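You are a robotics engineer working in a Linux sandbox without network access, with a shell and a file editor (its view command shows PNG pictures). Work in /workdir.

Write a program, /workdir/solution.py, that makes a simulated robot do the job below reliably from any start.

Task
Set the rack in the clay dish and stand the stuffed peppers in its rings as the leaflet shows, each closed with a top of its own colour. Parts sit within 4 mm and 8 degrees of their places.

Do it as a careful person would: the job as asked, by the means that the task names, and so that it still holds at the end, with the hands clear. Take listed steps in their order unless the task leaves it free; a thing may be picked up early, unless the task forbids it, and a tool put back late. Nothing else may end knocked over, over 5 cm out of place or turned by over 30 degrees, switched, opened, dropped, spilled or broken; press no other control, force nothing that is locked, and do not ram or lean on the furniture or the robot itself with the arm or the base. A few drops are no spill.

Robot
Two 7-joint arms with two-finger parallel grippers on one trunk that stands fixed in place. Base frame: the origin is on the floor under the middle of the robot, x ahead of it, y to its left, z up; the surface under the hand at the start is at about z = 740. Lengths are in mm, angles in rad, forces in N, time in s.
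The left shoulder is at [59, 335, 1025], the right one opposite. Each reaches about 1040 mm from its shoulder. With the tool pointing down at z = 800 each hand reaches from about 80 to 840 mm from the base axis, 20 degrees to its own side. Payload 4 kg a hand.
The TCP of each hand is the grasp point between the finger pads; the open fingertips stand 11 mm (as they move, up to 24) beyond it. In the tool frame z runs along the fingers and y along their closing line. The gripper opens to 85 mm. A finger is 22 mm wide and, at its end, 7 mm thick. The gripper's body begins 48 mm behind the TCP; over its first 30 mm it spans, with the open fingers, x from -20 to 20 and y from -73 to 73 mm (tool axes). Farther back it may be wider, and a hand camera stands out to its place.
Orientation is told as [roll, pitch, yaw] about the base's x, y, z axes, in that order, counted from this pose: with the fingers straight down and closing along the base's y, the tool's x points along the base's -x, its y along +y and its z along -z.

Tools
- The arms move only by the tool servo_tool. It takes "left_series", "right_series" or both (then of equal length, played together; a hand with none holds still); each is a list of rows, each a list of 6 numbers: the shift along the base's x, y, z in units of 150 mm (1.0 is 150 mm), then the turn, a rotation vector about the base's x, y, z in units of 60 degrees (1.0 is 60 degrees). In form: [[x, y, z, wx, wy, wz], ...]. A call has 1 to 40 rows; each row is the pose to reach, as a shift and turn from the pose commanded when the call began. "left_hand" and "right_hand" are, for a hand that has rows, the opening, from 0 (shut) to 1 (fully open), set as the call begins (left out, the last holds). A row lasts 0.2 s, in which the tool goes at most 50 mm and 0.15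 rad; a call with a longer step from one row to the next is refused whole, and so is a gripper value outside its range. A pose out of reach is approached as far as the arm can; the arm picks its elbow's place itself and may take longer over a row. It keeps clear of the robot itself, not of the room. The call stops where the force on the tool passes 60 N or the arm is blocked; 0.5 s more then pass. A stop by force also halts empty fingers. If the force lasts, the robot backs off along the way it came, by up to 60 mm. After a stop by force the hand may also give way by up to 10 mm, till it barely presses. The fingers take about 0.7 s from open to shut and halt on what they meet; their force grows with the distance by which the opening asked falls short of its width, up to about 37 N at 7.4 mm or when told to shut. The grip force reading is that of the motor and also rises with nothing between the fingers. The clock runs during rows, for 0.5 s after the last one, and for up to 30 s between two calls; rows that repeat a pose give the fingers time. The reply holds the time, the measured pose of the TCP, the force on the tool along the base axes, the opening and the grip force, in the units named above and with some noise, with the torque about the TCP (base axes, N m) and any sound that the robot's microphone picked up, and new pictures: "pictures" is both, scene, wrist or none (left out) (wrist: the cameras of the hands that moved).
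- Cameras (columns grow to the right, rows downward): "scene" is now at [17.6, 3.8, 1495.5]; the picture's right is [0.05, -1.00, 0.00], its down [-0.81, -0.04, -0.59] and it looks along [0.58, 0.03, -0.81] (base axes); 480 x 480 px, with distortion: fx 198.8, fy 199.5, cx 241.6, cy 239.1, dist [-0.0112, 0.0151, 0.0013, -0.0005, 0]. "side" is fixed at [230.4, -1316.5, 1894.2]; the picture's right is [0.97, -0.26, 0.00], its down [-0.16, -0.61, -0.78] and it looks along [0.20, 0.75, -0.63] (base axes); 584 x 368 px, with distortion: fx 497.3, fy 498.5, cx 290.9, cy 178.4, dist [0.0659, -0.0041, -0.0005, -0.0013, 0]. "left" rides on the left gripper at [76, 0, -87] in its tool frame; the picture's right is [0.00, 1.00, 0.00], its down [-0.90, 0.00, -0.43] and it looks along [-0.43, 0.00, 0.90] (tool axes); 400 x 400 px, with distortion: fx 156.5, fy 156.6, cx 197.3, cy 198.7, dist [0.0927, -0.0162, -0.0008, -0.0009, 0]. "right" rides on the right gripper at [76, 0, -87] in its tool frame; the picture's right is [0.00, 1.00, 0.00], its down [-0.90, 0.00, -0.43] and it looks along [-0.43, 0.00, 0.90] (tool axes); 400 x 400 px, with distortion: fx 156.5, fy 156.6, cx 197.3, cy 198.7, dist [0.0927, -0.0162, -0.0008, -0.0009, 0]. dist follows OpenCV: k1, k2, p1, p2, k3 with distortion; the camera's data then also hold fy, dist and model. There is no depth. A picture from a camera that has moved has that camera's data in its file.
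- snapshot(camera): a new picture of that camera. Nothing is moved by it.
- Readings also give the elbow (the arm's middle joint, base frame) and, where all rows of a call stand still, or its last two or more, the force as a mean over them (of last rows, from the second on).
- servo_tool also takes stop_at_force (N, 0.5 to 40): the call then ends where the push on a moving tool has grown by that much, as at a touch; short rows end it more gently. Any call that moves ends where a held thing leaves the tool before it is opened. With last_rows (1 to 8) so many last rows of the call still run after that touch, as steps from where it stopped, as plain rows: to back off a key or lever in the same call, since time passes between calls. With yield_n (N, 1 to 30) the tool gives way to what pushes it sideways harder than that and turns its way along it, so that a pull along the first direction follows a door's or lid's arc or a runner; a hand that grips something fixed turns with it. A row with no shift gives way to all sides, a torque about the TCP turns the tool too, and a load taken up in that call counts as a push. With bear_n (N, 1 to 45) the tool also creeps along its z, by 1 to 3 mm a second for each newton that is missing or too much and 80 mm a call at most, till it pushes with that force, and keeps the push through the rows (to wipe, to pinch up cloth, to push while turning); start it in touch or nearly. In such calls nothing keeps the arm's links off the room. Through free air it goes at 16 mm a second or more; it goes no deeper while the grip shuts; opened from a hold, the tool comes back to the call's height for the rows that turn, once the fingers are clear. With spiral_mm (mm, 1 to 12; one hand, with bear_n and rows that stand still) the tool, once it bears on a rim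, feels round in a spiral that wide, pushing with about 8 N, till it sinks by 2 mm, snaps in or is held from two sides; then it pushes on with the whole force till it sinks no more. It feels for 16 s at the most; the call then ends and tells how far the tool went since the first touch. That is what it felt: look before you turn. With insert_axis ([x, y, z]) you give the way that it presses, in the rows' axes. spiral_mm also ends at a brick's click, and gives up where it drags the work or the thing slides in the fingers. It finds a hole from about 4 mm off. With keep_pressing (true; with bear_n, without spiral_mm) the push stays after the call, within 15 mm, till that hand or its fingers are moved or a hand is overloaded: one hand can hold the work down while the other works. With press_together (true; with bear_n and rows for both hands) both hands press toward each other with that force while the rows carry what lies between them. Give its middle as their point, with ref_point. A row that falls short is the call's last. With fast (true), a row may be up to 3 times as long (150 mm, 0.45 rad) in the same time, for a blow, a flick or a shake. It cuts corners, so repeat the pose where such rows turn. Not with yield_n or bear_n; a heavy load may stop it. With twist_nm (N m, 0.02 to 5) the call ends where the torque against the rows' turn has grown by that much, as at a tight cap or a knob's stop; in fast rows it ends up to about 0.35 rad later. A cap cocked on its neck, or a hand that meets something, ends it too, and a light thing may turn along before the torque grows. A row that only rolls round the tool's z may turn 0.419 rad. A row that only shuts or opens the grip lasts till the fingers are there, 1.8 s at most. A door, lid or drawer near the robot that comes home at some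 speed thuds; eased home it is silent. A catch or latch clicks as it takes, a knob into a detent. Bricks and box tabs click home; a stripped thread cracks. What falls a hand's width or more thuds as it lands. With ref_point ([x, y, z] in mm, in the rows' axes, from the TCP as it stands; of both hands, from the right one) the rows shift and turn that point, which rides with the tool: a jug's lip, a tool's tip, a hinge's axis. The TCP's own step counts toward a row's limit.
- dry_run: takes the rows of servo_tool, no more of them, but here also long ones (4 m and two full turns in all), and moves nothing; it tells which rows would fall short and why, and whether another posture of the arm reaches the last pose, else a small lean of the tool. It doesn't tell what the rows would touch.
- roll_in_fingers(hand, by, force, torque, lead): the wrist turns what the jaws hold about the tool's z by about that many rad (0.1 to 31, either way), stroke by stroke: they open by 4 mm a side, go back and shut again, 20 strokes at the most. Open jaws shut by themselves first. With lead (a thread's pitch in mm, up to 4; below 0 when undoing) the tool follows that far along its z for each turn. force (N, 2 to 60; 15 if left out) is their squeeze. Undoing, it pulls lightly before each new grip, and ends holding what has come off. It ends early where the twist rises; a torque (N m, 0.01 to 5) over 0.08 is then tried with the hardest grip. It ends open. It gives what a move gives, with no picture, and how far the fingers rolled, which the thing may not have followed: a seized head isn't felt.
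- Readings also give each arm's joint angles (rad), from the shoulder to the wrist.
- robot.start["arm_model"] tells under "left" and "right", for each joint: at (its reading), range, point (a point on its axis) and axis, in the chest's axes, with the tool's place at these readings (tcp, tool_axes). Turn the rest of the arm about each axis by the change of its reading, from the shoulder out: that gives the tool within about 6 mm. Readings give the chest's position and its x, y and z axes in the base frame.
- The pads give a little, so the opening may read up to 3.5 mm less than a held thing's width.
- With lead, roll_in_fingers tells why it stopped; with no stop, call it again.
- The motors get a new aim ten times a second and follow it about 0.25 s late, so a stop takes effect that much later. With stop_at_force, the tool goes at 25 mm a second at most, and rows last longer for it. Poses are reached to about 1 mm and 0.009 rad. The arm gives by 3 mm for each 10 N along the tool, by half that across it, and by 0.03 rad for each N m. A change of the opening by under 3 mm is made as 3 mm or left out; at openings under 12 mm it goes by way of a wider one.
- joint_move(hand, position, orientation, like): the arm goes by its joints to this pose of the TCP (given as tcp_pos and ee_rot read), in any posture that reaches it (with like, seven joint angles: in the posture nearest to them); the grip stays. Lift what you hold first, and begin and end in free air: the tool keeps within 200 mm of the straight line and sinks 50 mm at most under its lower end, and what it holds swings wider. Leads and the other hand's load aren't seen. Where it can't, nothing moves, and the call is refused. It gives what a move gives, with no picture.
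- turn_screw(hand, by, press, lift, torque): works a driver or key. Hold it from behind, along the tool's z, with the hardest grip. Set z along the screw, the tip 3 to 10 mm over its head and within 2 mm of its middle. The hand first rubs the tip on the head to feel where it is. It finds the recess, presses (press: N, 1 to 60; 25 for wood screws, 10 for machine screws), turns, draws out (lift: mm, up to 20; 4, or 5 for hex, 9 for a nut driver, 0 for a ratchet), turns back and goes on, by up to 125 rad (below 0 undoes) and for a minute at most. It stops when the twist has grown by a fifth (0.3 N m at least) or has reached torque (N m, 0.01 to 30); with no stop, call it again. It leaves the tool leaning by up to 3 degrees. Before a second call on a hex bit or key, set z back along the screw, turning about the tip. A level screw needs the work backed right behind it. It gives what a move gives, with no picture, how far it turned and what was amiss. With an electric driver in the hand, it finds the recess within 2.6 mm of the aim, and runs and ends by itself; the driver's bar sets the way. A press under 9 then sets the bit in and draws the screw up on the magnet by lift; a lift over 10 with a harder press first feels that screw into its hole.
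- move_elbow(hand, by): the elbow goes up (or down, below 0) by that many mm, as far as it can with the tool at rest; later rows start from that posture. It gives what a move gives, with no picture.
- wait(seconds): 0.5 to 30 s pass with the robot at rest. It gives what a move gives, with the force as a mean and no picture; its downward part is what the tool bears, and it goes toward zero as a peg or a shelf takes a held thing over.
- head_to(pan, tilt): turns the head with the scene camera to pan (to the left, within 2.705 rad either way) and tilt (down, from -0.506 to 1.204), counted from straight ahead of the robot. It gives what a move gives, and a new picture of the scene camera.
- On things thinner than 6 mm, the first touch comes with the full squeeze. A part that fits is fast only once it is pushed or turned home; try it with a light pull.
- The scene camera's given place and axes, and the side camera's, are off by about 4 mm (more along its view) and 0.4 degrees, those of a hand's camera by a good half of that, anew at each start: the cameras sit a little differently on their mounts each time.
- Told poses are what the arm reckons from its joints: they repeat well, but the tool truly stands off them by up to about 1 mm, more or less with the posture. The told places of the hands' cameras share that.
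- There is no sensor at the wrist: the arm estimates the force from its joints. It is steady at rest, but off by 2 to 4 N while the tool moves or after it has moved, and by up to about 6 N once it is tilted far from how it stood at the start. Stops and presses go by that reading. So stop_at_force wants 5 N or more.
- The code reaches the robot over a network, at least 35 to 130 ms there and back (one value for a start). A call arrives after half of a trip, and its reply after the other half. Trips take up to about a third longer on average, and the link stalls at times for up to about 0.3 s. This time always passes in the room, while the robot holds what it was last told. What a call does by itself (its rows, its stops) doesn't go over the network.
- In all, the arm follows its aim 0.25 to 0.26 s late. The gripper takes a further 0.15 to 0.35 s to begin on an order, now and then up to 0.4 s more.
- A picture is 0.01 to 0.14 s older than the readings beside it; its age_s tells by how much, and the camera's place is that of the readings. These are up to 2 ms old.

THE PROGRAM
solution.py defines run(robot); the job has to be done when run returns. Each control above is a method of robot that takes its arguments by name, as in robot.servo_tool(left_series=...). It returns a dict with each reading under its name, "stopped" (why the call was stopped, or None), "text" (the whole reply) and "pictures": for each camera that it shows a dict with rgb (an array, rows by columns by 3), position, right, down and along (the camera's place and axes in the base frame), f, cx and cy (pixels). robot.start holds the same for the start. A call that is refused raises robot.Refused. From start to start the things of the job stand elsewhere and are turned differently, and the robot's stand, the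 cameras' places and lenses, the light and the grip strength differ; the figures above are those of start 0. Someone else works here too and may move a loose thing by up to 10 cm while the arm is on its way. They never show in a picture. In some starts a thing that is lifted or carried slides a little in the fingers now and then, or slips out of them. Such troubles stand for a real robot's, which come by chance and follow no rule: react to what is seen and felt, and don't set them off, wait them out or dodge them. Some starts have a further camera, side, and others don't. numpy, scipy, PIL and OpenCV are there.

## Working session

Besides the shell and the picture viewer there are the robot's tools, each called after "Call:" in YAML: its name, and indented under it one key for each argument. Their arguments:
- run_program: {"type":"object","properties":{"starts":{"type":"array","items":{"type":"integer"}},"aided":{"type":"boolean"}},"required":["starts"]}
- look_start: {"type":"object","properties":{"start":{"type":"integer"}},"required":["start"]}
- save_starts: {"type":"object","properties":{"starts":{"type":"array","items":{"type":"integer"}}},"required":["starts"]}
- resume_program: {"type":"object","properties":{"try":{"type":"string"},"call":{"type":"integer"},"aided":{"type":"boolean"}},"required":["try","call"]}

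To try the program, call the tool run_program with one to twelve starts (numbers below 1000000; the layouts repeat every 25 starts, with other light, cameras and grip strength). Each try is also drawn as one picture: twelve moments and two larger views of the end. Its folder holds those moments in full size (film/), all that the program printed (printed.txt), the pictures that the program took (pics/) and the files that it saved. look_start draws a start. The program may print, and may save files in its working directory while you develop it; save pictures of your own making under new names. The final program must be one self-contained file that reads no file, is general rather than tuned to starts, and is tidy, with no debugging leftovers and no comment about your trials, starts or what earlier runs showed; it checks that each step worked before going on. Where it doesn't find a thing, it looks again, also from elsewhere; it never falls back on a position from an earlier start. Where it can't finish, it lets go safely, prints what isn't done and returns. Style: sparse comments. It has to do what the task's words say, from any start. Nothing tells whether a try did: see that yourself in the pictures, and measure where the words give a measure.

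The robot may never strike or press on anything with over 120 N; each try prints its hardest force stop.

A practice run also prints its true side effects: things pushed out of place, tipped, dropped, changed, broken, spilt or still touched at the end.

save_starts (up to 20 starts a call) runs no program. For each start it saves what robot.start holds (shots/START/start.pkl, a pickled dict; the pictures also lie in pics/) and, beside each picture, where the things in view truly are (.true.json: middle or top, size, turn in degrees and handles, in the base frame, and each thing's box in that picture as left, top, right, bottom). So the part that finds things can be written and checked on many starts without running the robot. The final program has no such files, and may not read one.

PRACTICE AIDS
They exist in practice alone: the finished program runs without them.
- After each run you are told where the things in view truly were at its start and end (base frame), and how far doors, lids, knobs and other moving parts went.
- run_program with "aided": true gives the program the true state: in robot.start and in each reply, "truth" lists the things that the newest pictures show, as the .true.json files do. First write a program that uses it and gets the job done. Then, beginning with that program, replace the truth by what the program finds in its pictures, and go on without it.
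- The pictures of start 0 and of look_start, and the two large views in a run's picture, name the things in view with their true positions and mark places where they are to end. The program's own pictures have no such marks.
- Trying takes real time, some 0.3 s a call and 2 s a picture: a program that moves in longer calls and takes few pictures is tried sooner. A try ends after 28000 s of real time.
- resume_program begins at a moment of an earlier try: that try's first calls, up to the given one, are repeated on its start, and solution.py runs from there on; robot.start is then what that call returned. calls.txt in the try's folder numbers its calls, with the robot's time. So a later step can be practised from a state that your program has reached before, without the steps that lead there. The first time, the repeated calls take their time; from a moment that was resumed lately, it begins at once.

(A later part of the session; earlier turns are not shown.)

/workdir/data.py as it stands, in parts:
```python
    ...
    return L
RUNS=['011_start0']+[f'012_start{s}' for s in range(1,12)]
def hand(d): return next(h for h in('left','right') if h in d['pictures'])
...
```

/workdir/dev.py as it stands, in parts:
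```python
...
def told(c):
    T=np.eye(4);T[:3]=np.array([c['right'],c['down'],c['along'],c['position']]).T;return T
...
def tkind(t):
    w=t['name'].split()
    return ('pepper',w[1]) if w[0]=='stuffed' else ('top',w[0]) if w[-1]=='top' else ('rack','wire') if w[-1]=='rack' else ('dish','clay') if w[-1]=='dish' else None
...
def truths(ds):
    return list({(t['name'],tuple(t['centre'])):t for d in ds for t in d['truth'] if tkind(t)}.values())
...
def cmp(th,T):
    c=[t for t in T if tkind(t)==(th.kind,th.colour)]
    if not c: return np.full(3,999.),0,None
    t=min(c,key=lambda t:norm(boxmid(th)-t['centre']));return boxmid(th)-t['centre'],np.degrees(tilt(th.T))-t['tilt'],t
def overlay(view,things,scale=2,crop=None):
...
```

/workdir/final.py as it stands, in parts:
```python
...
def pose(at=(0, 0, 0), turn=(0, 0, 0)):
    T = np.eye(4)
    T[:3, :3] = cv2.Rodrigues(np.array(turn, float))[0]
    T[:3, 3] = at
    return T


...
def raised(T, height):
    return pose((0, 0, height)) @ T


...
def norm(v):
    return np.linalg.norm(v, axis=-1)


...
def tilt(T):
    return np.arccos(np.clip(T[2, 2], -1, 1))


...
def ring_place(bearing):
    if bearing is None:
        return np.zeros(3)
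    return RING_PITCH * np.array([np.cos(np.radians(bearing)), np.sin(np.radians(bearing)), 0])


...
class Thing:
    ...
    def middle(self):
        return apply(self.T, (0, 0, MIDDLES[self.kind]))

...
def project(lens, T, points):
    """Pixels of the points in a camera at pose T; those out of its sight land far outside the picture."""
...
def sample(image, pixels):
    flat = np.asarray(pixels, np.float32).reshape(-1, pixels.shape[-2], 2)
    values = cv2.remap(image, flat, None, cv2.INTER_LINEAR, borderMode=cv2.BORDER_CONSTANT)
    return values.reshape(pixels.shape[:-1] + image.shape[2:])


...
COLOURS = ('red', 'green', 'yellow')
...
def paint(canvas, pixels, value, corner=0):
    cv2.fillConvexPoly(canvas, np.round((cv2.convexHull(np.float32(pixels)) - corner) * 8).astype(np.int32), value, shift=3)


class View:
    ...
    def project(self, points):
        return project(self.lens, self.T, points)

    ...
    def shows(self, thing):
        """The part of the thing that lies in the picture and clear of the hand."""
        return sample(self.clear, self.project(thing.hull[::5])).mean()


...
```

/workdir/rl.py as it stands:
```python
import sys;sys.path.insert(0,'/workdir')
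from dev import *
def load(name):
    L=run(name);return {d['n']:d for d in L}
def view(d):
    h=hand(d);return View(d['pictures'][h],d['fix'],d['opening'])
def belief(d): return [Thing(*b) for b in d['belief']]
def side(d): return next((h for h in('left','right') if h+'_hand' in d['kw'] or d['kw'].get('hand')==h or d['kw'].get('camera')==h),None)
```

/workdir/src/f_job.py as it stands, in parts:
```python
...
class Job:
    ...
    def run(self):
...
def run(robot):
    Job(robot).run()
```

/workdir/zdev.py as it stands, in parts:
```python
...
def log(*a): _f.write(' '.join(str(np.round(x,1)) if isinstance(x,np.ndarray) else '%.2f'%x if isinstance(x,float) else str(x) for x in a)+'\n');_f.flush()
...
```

```bash
cd /workdir && awk -F'[][]' '$2>=236 && $2<=470' runs/014_start5/log.txt | grep -v "clay dish" | cut -c1-130 | sed -n 1,75p
```

```text
[236] track 0.74 1 0.83 0.68 green pepper at [676.   4. 789.] tilt 0 err [-0.2  0.6 -0.3] true tilt 0
[236] === green pepper goal t 366.80
[245] track 0.84 2 0.70 0.93 green pepper at [ 699. -430.  764.] tilt 87 err [-0.4  1.4  1.6] true tilt 83
[245] measure True green pepper at [ 699. -430.  764.] tilt 87 err [-0.4  1.4  1.6] true tilt 83
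[245] plan inf None None None True
[245] plan 5.99 right 47 0.80 False
[249] track 0.56 1 0.54 0.57 green pepper at [ 698. -428.  762.] tilt 87 err [-0.7  2.9  0.1] true tilt 83
[249] track 0.75 3 0.58 0.87 green pepper at [ 699. -430.  763.] tilt 87 err [-0.4  1.2  1.1] true tilt 83
[250] feel_to [ 0.  -0.  -0.1] None [2.9, 1.6, 0.7] 66.00 0.00
[251] track FAIL 1 0.54 0.43 green pepper at [ 699. -430.  763.] tilt 87 err [-0.4  1.2  1.1] true tilt 83
[251] !!! SETBACK the green pepper has moved
[276] update 10 16 missing {} real t 435.73
[276] === green pepper goal t 428.00
[285] track 0.83 2 0.69 0.93 green pepper at [ 699. -429.  763.] tilt 86 err [0.1 1.6 1. ] true tilt 83
[285] measure True green pepper at [ 699. -429.  763.] tilt 86 err [0.1 1.6 1. ] true tilt 83
[285] plan inf None None None True
[285] plan 9.63 right 35 0.80 False
[288] track 0.56 1 0.51 0.59 green pepper at [ 699. -428.  762.] tilt 86 err [ 0.4  2.5 -0.1] true tilt 83
[288] track 0.77 3 0.62 0.86 green pepper at [ 699. -430.  763.] tilt 87 err [0.2 1.5 0.8] true tilt 83
[289] feel_to [-0.1 -0.5  0.1] None [0.2, 1.7, 0.9] 66.00 0.00
[290] track 0.57 1 0.74 0.45 green pepper at [ 699. -427.  763.] tilt 87 err [-0.5  3.6  1.4] true tilt 83
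[293] track FAIL 1 0.60 0.40 green pepper at [ 699. -429.  828.] tilt 87 err [-0.3  1.2  0.7] true tilt 83
[293] track FAIL 1 0.65 0.38 green pepper at [ 699. -429.  826.] tilt 73 err [ 0.1  0.8 -0.6] true tilt 83
[293] track FAIL 1 0.41 0.32 green pepper at [ 698. -429.  829.] tilt 101 err [-0.6  1.2  2.1] true tilt 83
[293] track FAIL 1 0.54 0.28 green pepper at [ 699. -430.  825.] tilt 59 err [ 0.4  0.1 -1.8] true tilt 83
[293] track FAIL 1 0.28 0.16 green pepper at [ 698. -429.  830.] tilt 114 err [-0.9  0.8  3.4] true tilt 83
[293] track FAIL 1 0.39 0.13 green pepper at [ 700. -431.  824.] tilt 43 err [ 0.7 -1.  -2.9] true tilt 83
[293] track FAIL 1 0.17 0.08 green pepper at [ 698. -430.  832.] tilt 131 err [-1.2 -0.   4.8] true tilt 83
[293] !!! SETBACK the green pepper is not held as it should be
[296] feel_to [ 0.1 -0.3  2. ] None [0.5, 0.8, 4.4] 45.50 21.90
[322] update 10 16 missing {} real t 503.17
[322] === green pepper goal t 500.40
[331] track 0.82 2 0.72 0.89 green pepper at [ 699. -431.  762.] tilt 96 err [-0.2  0.  -0.4] true tilt 83
[331] measure True green pepper at [ 699. -431.  762.] tilt 96 err [-0.2  0.  -0.4] true tilt 83
[331] plan inf None None None True
[331] plan 12.10 right 35 0.96 False
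[334] track FAIL 1 0.39 0.53 green pepper at [ 699. -431.  762.] tilt 96 err [-0.2  0.  -0.4] true tilt 83
[334] !!! SETBACK the green pepper has moved
[335] go NOT THERE [ 697.2 -444.5  964.3] [ 698.4 -445.2  990. ]  of: [1.745, -4.363]|chest position: [0.1, 0.0, 1024.9]|chest axe
[360] update 10 16 missing {} real t 554.56
[360] === green pepper goal t 561.20
[369] track 0.84 2 0.69 0.93 green pepper at [ 699. -430.  763.] tilt 86 err [-0.5  1.4  1.3] true tilt 83
[369] measure True green pepper at [ 699. -430.  763.] tilt 86 err [-0.5  1.4  1.3] true tilt 83
[369] plan inf None None None True
[369] plan 5.54 right 47 0.80 False
[372] track 0.57 1 0.54 0.59 green pepper at [ 699. -428.  762.] tilt 86 err [-0.2  3.   0.2] true tilt 83
[372] track 0.77 3 0.62 0.88 green pepper at [ 699. -430.  763.] tilt 87 err [-0.4  1.5  1.2] true tilt 83
[373] feel_to [-0.8  0.5 -0.2] None [1.4, 1.1, 2.5] 66.30 0.00
[374] track FAIL 1 0.60 0.43 green pepper at [ 699. -430.  763.] tilt 87 err [-0.4  1.5  1.2] true tilt 83
[374] !!! SETBACK the green pepper has moved
[399] update 10 16 missing {} real t 609.96
[399] === green pepper goal t 622.90
[408] track 0.84 2 0.71 0.92 green pepper at [ 698. -429.  763.] tilt 86 err [-0.5  1.6  1.2] true tilt 83
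[408] measure True green pepper at [ 698. -429.  763.] tilt 86 err [-0.5  1.6  1.2] true tilt 83
[408] plan inf None None None True
[408] plan 5.93 right 47 0.80 False
[411] track 0.55 1 0.51 0.58 green pepper at [ 698. -428.  762.] tilt 86 err [-0.7  2.8  0.1] true tilt 83
[411] track 0.76 3 0.61 0.86 green pepper at [ 699. -429.  763.] tilt 87 err [-0.5  1.6  1. ] true tilt 83
[412] feel_to [-0.5  0.3 -0.6] None [1.1, 0.9, 1.1] 66.30 0.10
[413] track 0.53 1 0.64 0.46 green pepper at [ 698. -427.  763.] tilt 87 err [-0.7  4.4  1.4] true tilt 83
[416] track 0.57 1 0.75 0.45 green pepper at [ 697. -424.  829.] tilt 87 err [-0.9  6.1  1. ] true tilt 83
[418] go NOT THERE [ 688.2 -202.7  888.4] [ 686.9 -152.2  889.4] .0, 0.0, 1.0]]|head pan, tilt: [0.014, 0.778]|stopped in row 11 (
[418] !!! SETBACK the right arm did not get there
[444] update 10 16 missing {} real t 671.20
[444] === green pepper goal t 689.50
[453] track 0.86 2 0.74 0.95 green pepper at [ 732. -203.  776.] tilt 85 err [-1.3  1.1  0.7] true tilt 83
[453] measure True green pepper at [ 732. -203.  776.] tilt 85 err [-1.3  1.1  0.7] true tilt 83
[453] plan inf None None None True
[453] plan 10.62 right 35 0.96 False
[457] track 0.97 1 0.99 0.96 green pepper at [ 733. -202.  776.] tilt 84 err [-0.5  1.6  0.9] true tilt 83
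[457] track 0.91 3 0.85 0.95 green pepper at [ 732. -203.  775.] tilt 84 err [-0.8  1.2  0.5] true tilt 83
[458] feel_to [ 0.2 -0.3 -0.2] None [-2.5, -1.0, -2.7] 66.00 0.20
[459] track 0.92 1 0.96 0.90 green pepper at [ 732. -203.  775.] tilt 84 err [-0.8  0.9  0.2] true tilt 83
[462] track 0.86 1 0.92 0.82 green pepper at [ 731. -206.  826.] tilt 84 err [-1.  -1.8 -0.1] true tilt 83
[466] feel_to [-0.1  0.2 -0.8] None [2.0, 0.3, 0.8] 45.90 21.90
```

```bash
cd /workdir && cat > /tmp/v6.py <<'E'
from rl import *
L=load('014_start5');ims=[]
for n in (243,245,249,251,293,416):
    d=L[n];v=view(d);B=belief(d);t=min((b for b in B if b.kind=='pepper'),key=lambda b:norm(b.middle[:2]-(699,-430)))
    if n in (293,416): t.T=raised(t.T,828-t.middle[2])
    a=overlay(v,[t],2,(t.middle,75));u=(v.project(t.middle)*2).astype(int)
    m=np.pad(cv2.resize(np.uint8(v.vivid[...,1]*255),None,fx=2,fy=2),150)[u[1]:u[1]+300,u[0]:u[0]+300];ims.append(np.vstack([a,np.dstack([m]*3)]))
L=load('014_start9');d=L[69];v=view(d);B=belief(d);t=min((b for b in B if b.kind=='pepper'),key=lambda b:norm(b.middle[:2]-B[0].middle[:2]))
a=overlay(v,[t],2,(t.middle,75));u=(v.project(t.middle)*2).astype(int);m=np.pad(cv2.resize(np.uint8(v.vivid[...,2]*255),None,fx=2,fy=2),150)[u[1]:u[1]+300,u[0]:u[0]+300];ims.append(np.vstack([a,np.dstack([m]*3)]))
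cv2.imwrite('/tmp/a.png',np.hstack(ims))
E
python - < /tmp/v6.py; grep "^\[69\]" runs/014_start9/log.txt;  grep "^\[92\]" runs/014_start10/log.txt
```

```text
[69] track FAIL 1 0.59 0.46 yellow pepper at [653. 175. 789.] tilt 0 err [-0.3 -0.4 -0.4] true tilt 0
[69] !!! SETBACK the yellow pepper does not stand in its ring
[92] track 0.83 2 0.75 0.88 yellow pepper at [ 641. -310.  784.] tilt 2 err [-2.  -0.1  2.2] true tilt 0
[92] track 0.79 2 0.72 0.83 yellow pepper at [ 642. -311.  782.] tilt 0 err [-1.2 -0.9  0.3] true tilt 0
[92] measure True yellow pepper at [ 642. -311.  782.] tilt 0 err [-1.2 -0.9  0.3] true tilt 0
[92] !!! SETBACK the green pepper is not where it wasTraceback (most recent call last):
  File "<stdin>", line 4, in <module>
  File "/workdir/rl.py", line 6, in view
    h=hand(d);return View(d['pictures'][h],d['fix'],d['opening'])
  File "/workdir/data.py", line 9, in hand
    def hand(d): return next(h for h in('left','right') if h in d['pictures'])
                        ~~~~^^^^^^^^^^^^^^^^^^^^^^^^^^^^^^^^^^^^^^^^^^^^^^^^^^
StopIteration
```

View /tmp/a.png

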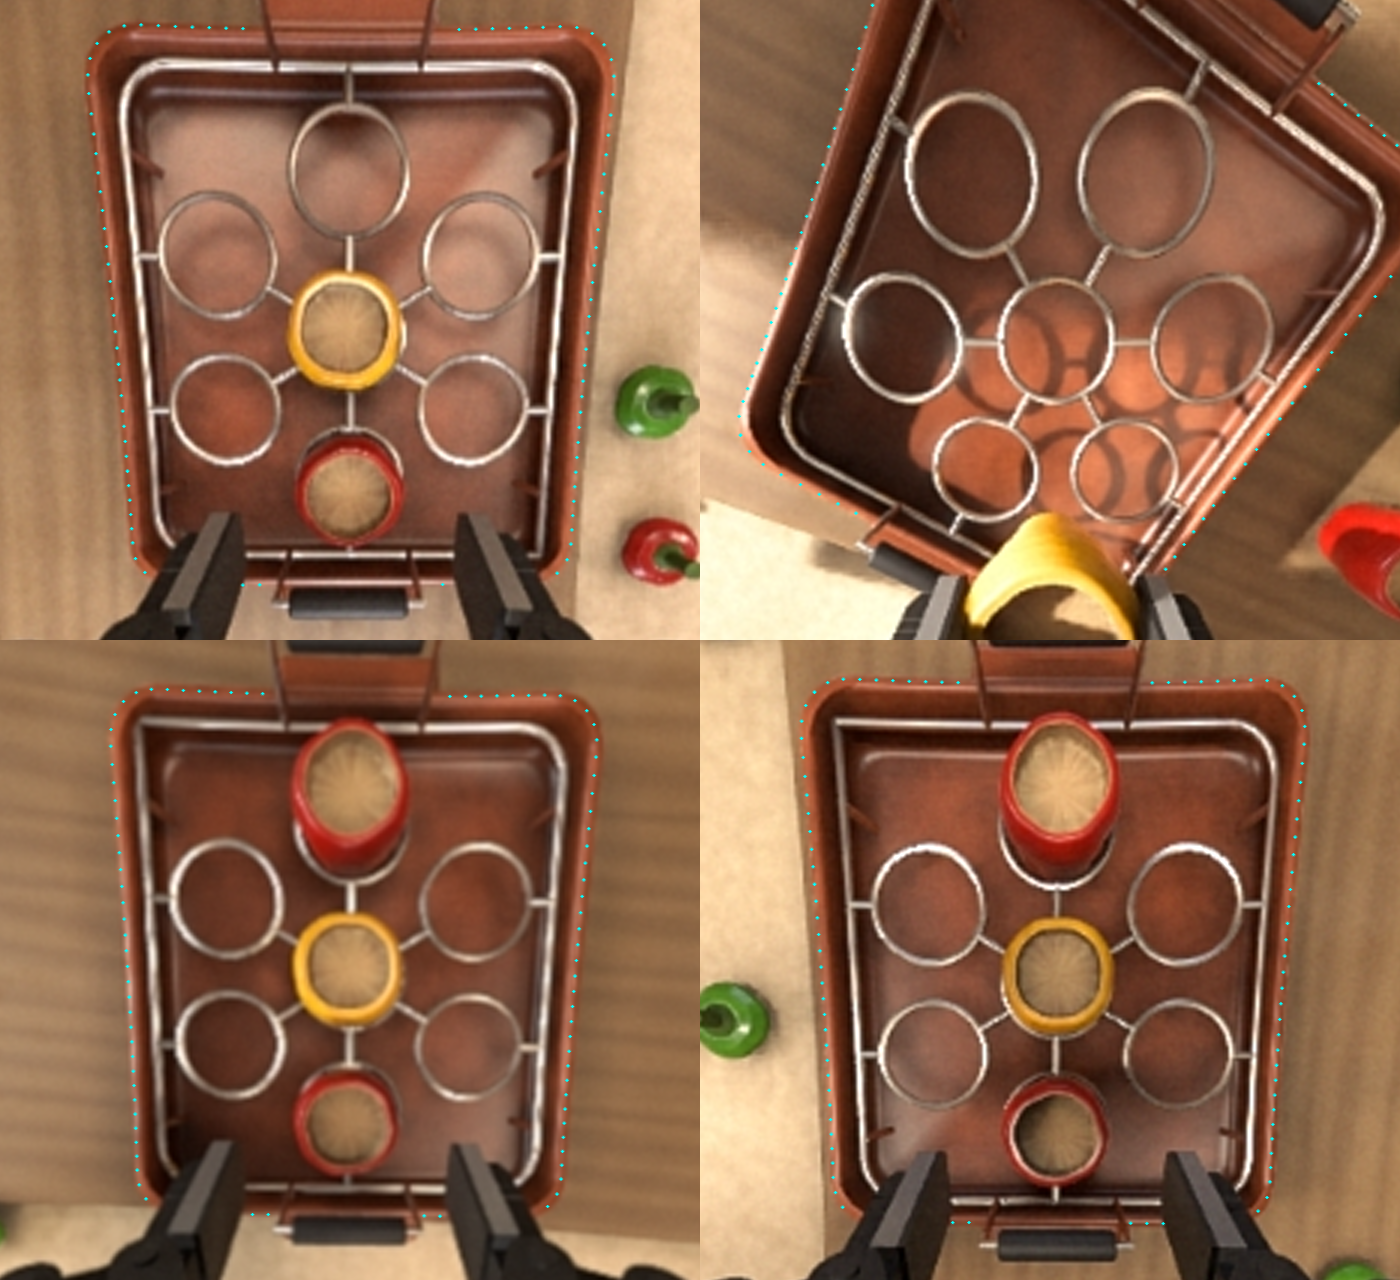

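```bash
cd /workdir && cat >> rl.py <<'E'
def snap(L,n):
    while L[n]['tag']!='snapshot': n-=1
    return L[n]
def tile(v,t,r=75,s=2,extra=()):
    a=overlay(v,[t,*extra],s,(t.middle,r));u=(v.project(t.middle)*s).astype(int).clip(0,400*s)
    m=np.pad(cv2.resize(np.uint8(v.vivid[...,COLOURS.index(t.colour)]*255),None,fx=s,fy=s),r*s)[u[1]:u[1]+2*r*s,u[0]:u[0]+2*r*s];return np.vstack([a,np.dstack([m]*3)])
def near(B,kind,at): return min((b for b in B if b.kind==kind),key=lambda b:norm(b.middle[:len(at)]-at))
E
cat > /tmp/v6.py <<'E'
from rl import *
L=load('014_start5');ims=[]
for n in (245,249,251,416):
    d=snap(L,n);v=view(d);t=near(belief(d),'pepper',(699,-430))
    if n in (293,416): t.T=raised(t.T,828-t.middle[2])
    ims.append(tile(v,t))
L=load('014_start9');d=L[69];ims.append(tile(view(d),near(belief(d),'pepper',(653,175))))
cv2.imwrite('/tmp/a.png',np.hstack(ims))
L=load('014_start10');d=L[92];B=belief(d)
for b in B[2:]:
    if norm(b.middle-(642,-311,782))<130: print(b,b.middle.round(),np.degrees(tilt(b.T)).round(),cmp(b,truths([snap(L,91),d]))[:2])
E
python - < /tmp/v6.py
```

```text
green pepper [ 725. -223.  783.] 6.0 (array([-0.33,  2.3 , -0.87]), np.float64(6.29740425915084))
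green pepper [ 643. -395.  782.] 1.0 (array([74.73, -8.35, -1.62]), np.float64(0.9369998478552235))
green pepper [ 725. -308.  782.] 6.0 (array([ 0.11,  1.95, -1.74]), np.float64(5.627285039429131))
red pepper [ 643. -223.  782.] 5.0 (array([-0.24,  2.19, -1.92]), np.float64(4.631358852968195))
yellow pepper [ 643. -311.  780.] 3.0 (array([-0.15, -1.04, -3.67]), np.float64(2.7481409738846856))
```

View /tmp/a.png

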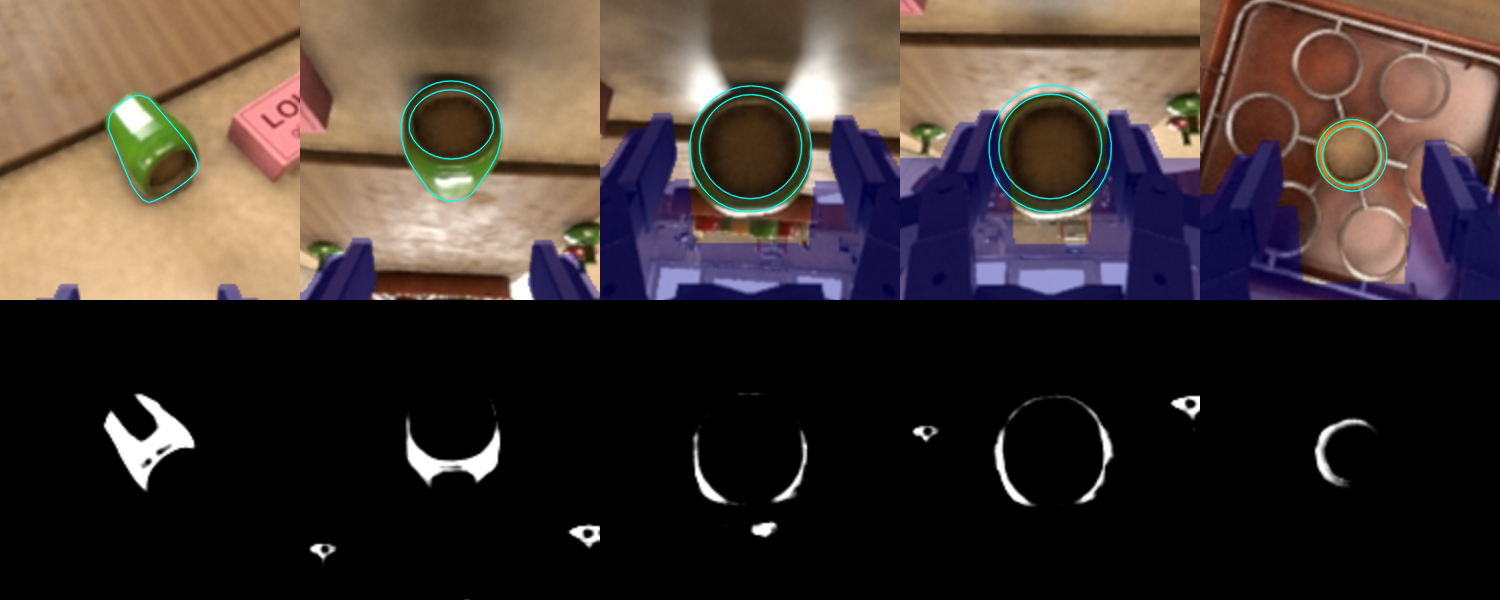

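```bash
cd /workdir && cat > /tmp/v7.py <<'E'
from rl import *
for r in ['011_start0']+[f'012_start{k}' for k in range(1,12)]:
    L=run(r);A={}
    for d in L[:12]:
        for t in d.get('truth',[]): A.setdefault((t['name'],tuple(t['centre'])),t)
    T=list(A.values());job=[t for t in T if tkind(t)]
    print(r, 'dish',[t['centre'][:2] for t in job if tkind(t)[0]=='dish'][:1])
    for t in T:
        if not tkind(t):
            j=min(job,key=lambda j:norm(np.subtract(j['centre'],t['centre'])[:2]))
            print('   ',t['name'],[round(x) for x in t['centre']],[round(x) for x in t['size']],round(t['yaw']),'nearest',tkind(j)[0],round(norm(np.subtract(j['centre'],t['centre'])[:2])))
E
python - < /tmp/v7.py
```

```text
011_start0 dish [[650.0, 75.0]]
012_start1 dish [[650.0, 125.0]]
012_start2 dish [[650.0, 75.0]]
012_start3 dish [[650.0, 75.0]]
012_start4 dish [[651.0, 60.0]]
012_start5 dish [[705.0, 60.0]]
012_start6 dish [[650.0, 175.0]]
012_start7 dish [[650.0, 75.0]]
012_start8 dish [[653.0, 139.0]]
012_start9 dish [[650.0, 175.0]]
012_start10 dish [[673.0, -32.0]]
012_start11 dish [[650.0, 175.0]]
```

```bash
cd /workdir && cat > /tmp/v8.py <<'E'
from rl import *
ims=[]
for r in ['011_start0']+[f'012_start{k}' for k in range(1,12)]:
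    L=run(r);c=L[0]['pictures']['scene'];xs,ys=np.arange(1100,200,-2.6),np.arange(850,-850,-2.6)
    P=np.stack(np.meshgrid(xs,ys,[745.],indexing='ij'),-1)[:,:,0]
    im=sample(c['rgb'],project(c,told(c),P))[:,:,::-1].copy();cv2.putText(im,r[9:],(5,25),0,.9,(255,255,255),2);ims.append(im)
cv2.imwrite('/tmp/a.png',np.vstack([np.hstack(ims[k:k+3]) for k in range(0,12,3)]))
E
python - < /tmp/v8.py
```

```text
(no output)
```

View /tmp/a.png

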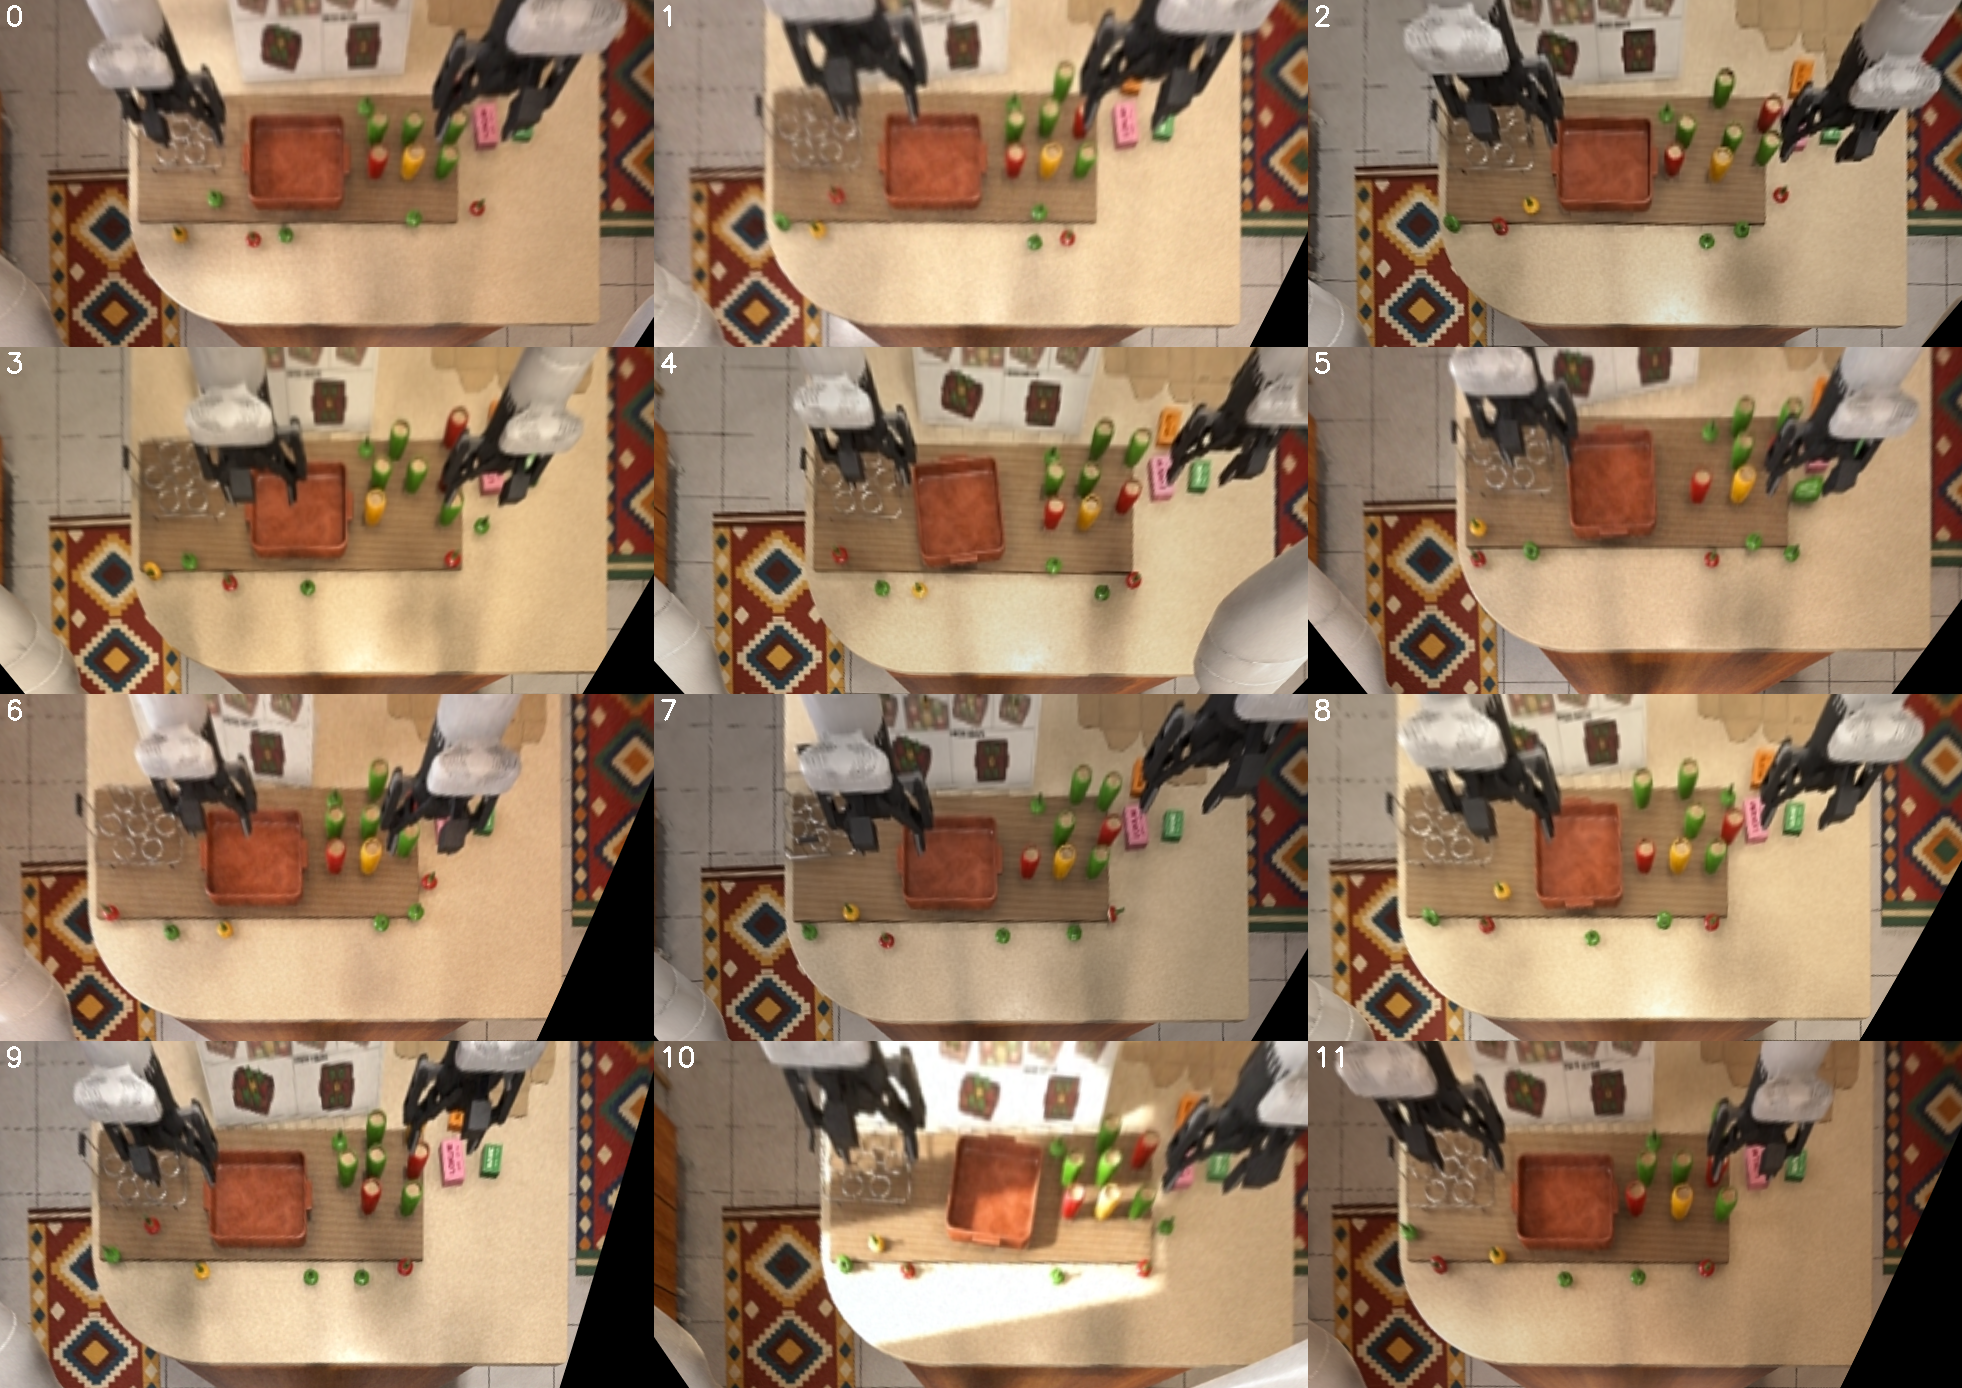

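```bash
cd /workdir && cat > /tmp/v9.py <<'E'
from rl import *
for r,ns in (('014_start5',(33,35,36,335)),('014_start10',(33,35,36,751))):
    L=load(r);print([l[:80] for l in open(f'/workdir/runs/{r}/log.txt') if 'NOT THERE' in l][:2])
    for n in ns:
        d=L[n];t=d['text'].split('\n');print(r,n,d['tag'],[l for l in t if ':' not in l or l.split(':')[0].split('_')[0] not in('left','right','t','chest position','chest axes','head pan, tilt')],d['left_joint angles'],d['left_tcp_pos'],d['left_wrist_force'],d['right_joint angles'] if n>100 else '')
print([np.round(x,2).tolist() for x in L[0]['arm_model']['left']['range']])
E
python - < /tmp/v9.py
```

```text
['[35] go NOT THERE [720.5  89.4 848.6] [719.1  90.  843.3] .491]|chest position: ', '[36] go NOT THERE [749.5 329.2 842. ] [751.3 328.8 847.6] .363, -2.269]|chest po']
014_start5 33 servo_tool ["left joints allow a turn about the tool's z of: [3.142, -3.491]"] [0.335, 0.972, -0.005, 0.815, -0.014, 1.208, 0.112] [718.1, 91.2, 888.8] [-1.0, -0.1, -3.6] 
014_start5 35 servo_tool ["left joints allow a turn about the tool's z of: [3.316, -3.491]"] [0.335, 1.009, -0.009, 0.869, -0.012, 1.11, 0.12] [720.5, 89.4, 848.6] [-1.7, -0.5, 0.4] 
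014_start5 36 servo_tool ["left joints allow a turn about the tool's z of: [4.363, -2.269]"] [0.173, 1.068, 0.354, 0.785, -0.194, 1.257, -0.998] [749.5, 329.2, 842.0] [-1.1, -0.7, -3.0] 
014_start5 335 servo_tool ['right hand out of reach, approached as far as the arm can: row 6 (row 6: joint 4, 6 at its end (1 is at the shoulder); short by 26.0 mm and 0.0 rad)', "right joints allow a turn about the tool's z of: [1.745, -4.363]"] [0.326, 0.239, 0.897, 1.833, -0.251, 1.065, 0.363] [429.7, 478.4, 999.7] [-1.4, -0.2, -0.1] [-0.452, 1.311, 0.428, 0.035, -1.136, 2.056, -1.333]
['[35] go NOT THERE [694.1  -7.6 849.9] [693.1  -6.4 844.6] 2, -3.491]|chest posit', '[36] go NOT THERE [715.7 300.7 843.5] [717.1 299.9 848.1] f: [4.538, -2.443]|che']
014_start10 33 servo_tool ["left joints allow a turn about the tool's z of: [3.142, -3.491]"] [0.475, 1.021, 0.021, 0.709, -0.061, 1.265, 0.192] [691.9, -4.2, 888.6] [0.6, -0.3, -3.1] 
014_start10 35 servo_tool ["left joints allow a turn about the tool's z of: [3.142, -3.491]"] [0.483, 1.047, 0.024, 0.78, -0.054, 1.154, 0.188] [694.1, -7.6, 849.9] [-0.6, -0.7, 0.1] 
014_start10 36 servo_tool ["left joints allow a turn about the tool's z of: [4.538, -2.443]"] [0.298, 0.981, 0.468, 1.007, -0.281, 1.145, -0.969] [715.7, 300.7, 843.5] [1.7, -0.3, -2.3] 
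014_start10 751 servo_tool ["right joints allow a turn about the tool's z of: [2.967, -3.491]", 'stops so far: 6'] [0.555, 0.351, 1.272, 1.834, -0.417, 1.131, 0.546] [428.5, 480.5, 1000.2] [-0.3, 0.3, -2.3] [0.075, 0.984, -0.838, 0.848, 0.716, 1.374, -0.288]
[[-3.05, 3.05], [-2.2, 2.2], [-3.05, 3.05], [0.03, 2.53], [-3.05, 3.05], [-2.04, 2.04], [-3.05, 3.05]]
```

```bash
cd /workdir
cat > /tmp/v10.py <<'E'
from rl import *
import re
np.set_printoptions(precision=2,suppress=True)
# measured tilt / z of placed tops
R=[]
for r in glob.glob('/workdir/runs/01[34]*/log.txt'):
    for l in open(r):
        m=re.match(r'\[\d+\] measure True \w+ top at \[(.*?)\] tilt (\d+) err \[(.*?)\] true tilt (\d+)',l)
        if m and float(m[1].split()[2])>820: R.append((int(m[2]),float(m[3].split()[2]),int(m[4])))
R=np.array(R);S=R[R[:,2]<3];print(len(S),np.sort(S[:,0])[-8:],np.sort(S[:,1])[[0,1,2,-3,-2,-1]],S[:,1].mean());print(R[R[:,2]>=3])
# lenient colour share at empty rings
for r in ('014_start3','014_start9','014_start5','014_start2','014_start10','013_start0'):
    L=load(r);out={}
    for n,d in L.items():
        if d['tag']!='snapshot' or n>120 or n<40: continue
        B=belief(d);v=view(d)
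        if B[1].T[2,3]>765 or norm((B[1].middle-B[0].middle)[:2])>8: continue
        for c in COLOURS:
            th=Thing('pepper',c,B[1].T@pose(ring_place(120)))
            if v.shows(th)<.9: continue
            m=np.zeros((400,400),np.uint8);paint(m,v.project(th.hull),1);out.setdefault(c,[]).append(cv2.dilate(v.maps[c],np.ones((3,3)))[m>0].mean())
    print(r,{c:np.array([np.median(x),np.max(x)]) for c,x in out.items()})
E
python - < /tmp/v10.py
```

```text
39 [ 3.  3.  4.  4.  5.  7. 11. 22.] [-7.8 -5.8 -3.2  1.9  2.4  2.4] 0.3820512820512821
[[14.   2.4 13. ]
 [18.   3.3 27. ]]
014_start3 {'red': array([0., 0.], dtype=float32), 'green': array([0., 0.], dtype=float32), 'yellow': array([0. , 0.1], dtype=float32)}
014_start9 {'red': array([0., 0.], dtype=float32), 'green': array([0., 0.], dtype=float32), 'yellow': array([0.  , 0.25], dtype=float32)}
014_start5 {'red': array([0., 0.], dtype=float32), 'green': array([0., 0.], dtype=float32), 'yellow': array([0., 0.], dtype=float32)}
014_start2 {'red': array([0., 0.], dtype=float32), 'green': array([0., 0.], dtype=float32), 'yellow': array([0., 0.], dtype=float32)}
014_start10 {'red': array([0., 0.], dtype=float32), 'green': array([0., 0.], dtype=float32), 'yellow': array([0., 0.], dtype=float32)}
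013_start0 {'red': array([0., 0.], dtype=float32), 'green': array([0., 0.], dtype=float32), 'yellow': array([0., 0.], dtype=float32)}
```

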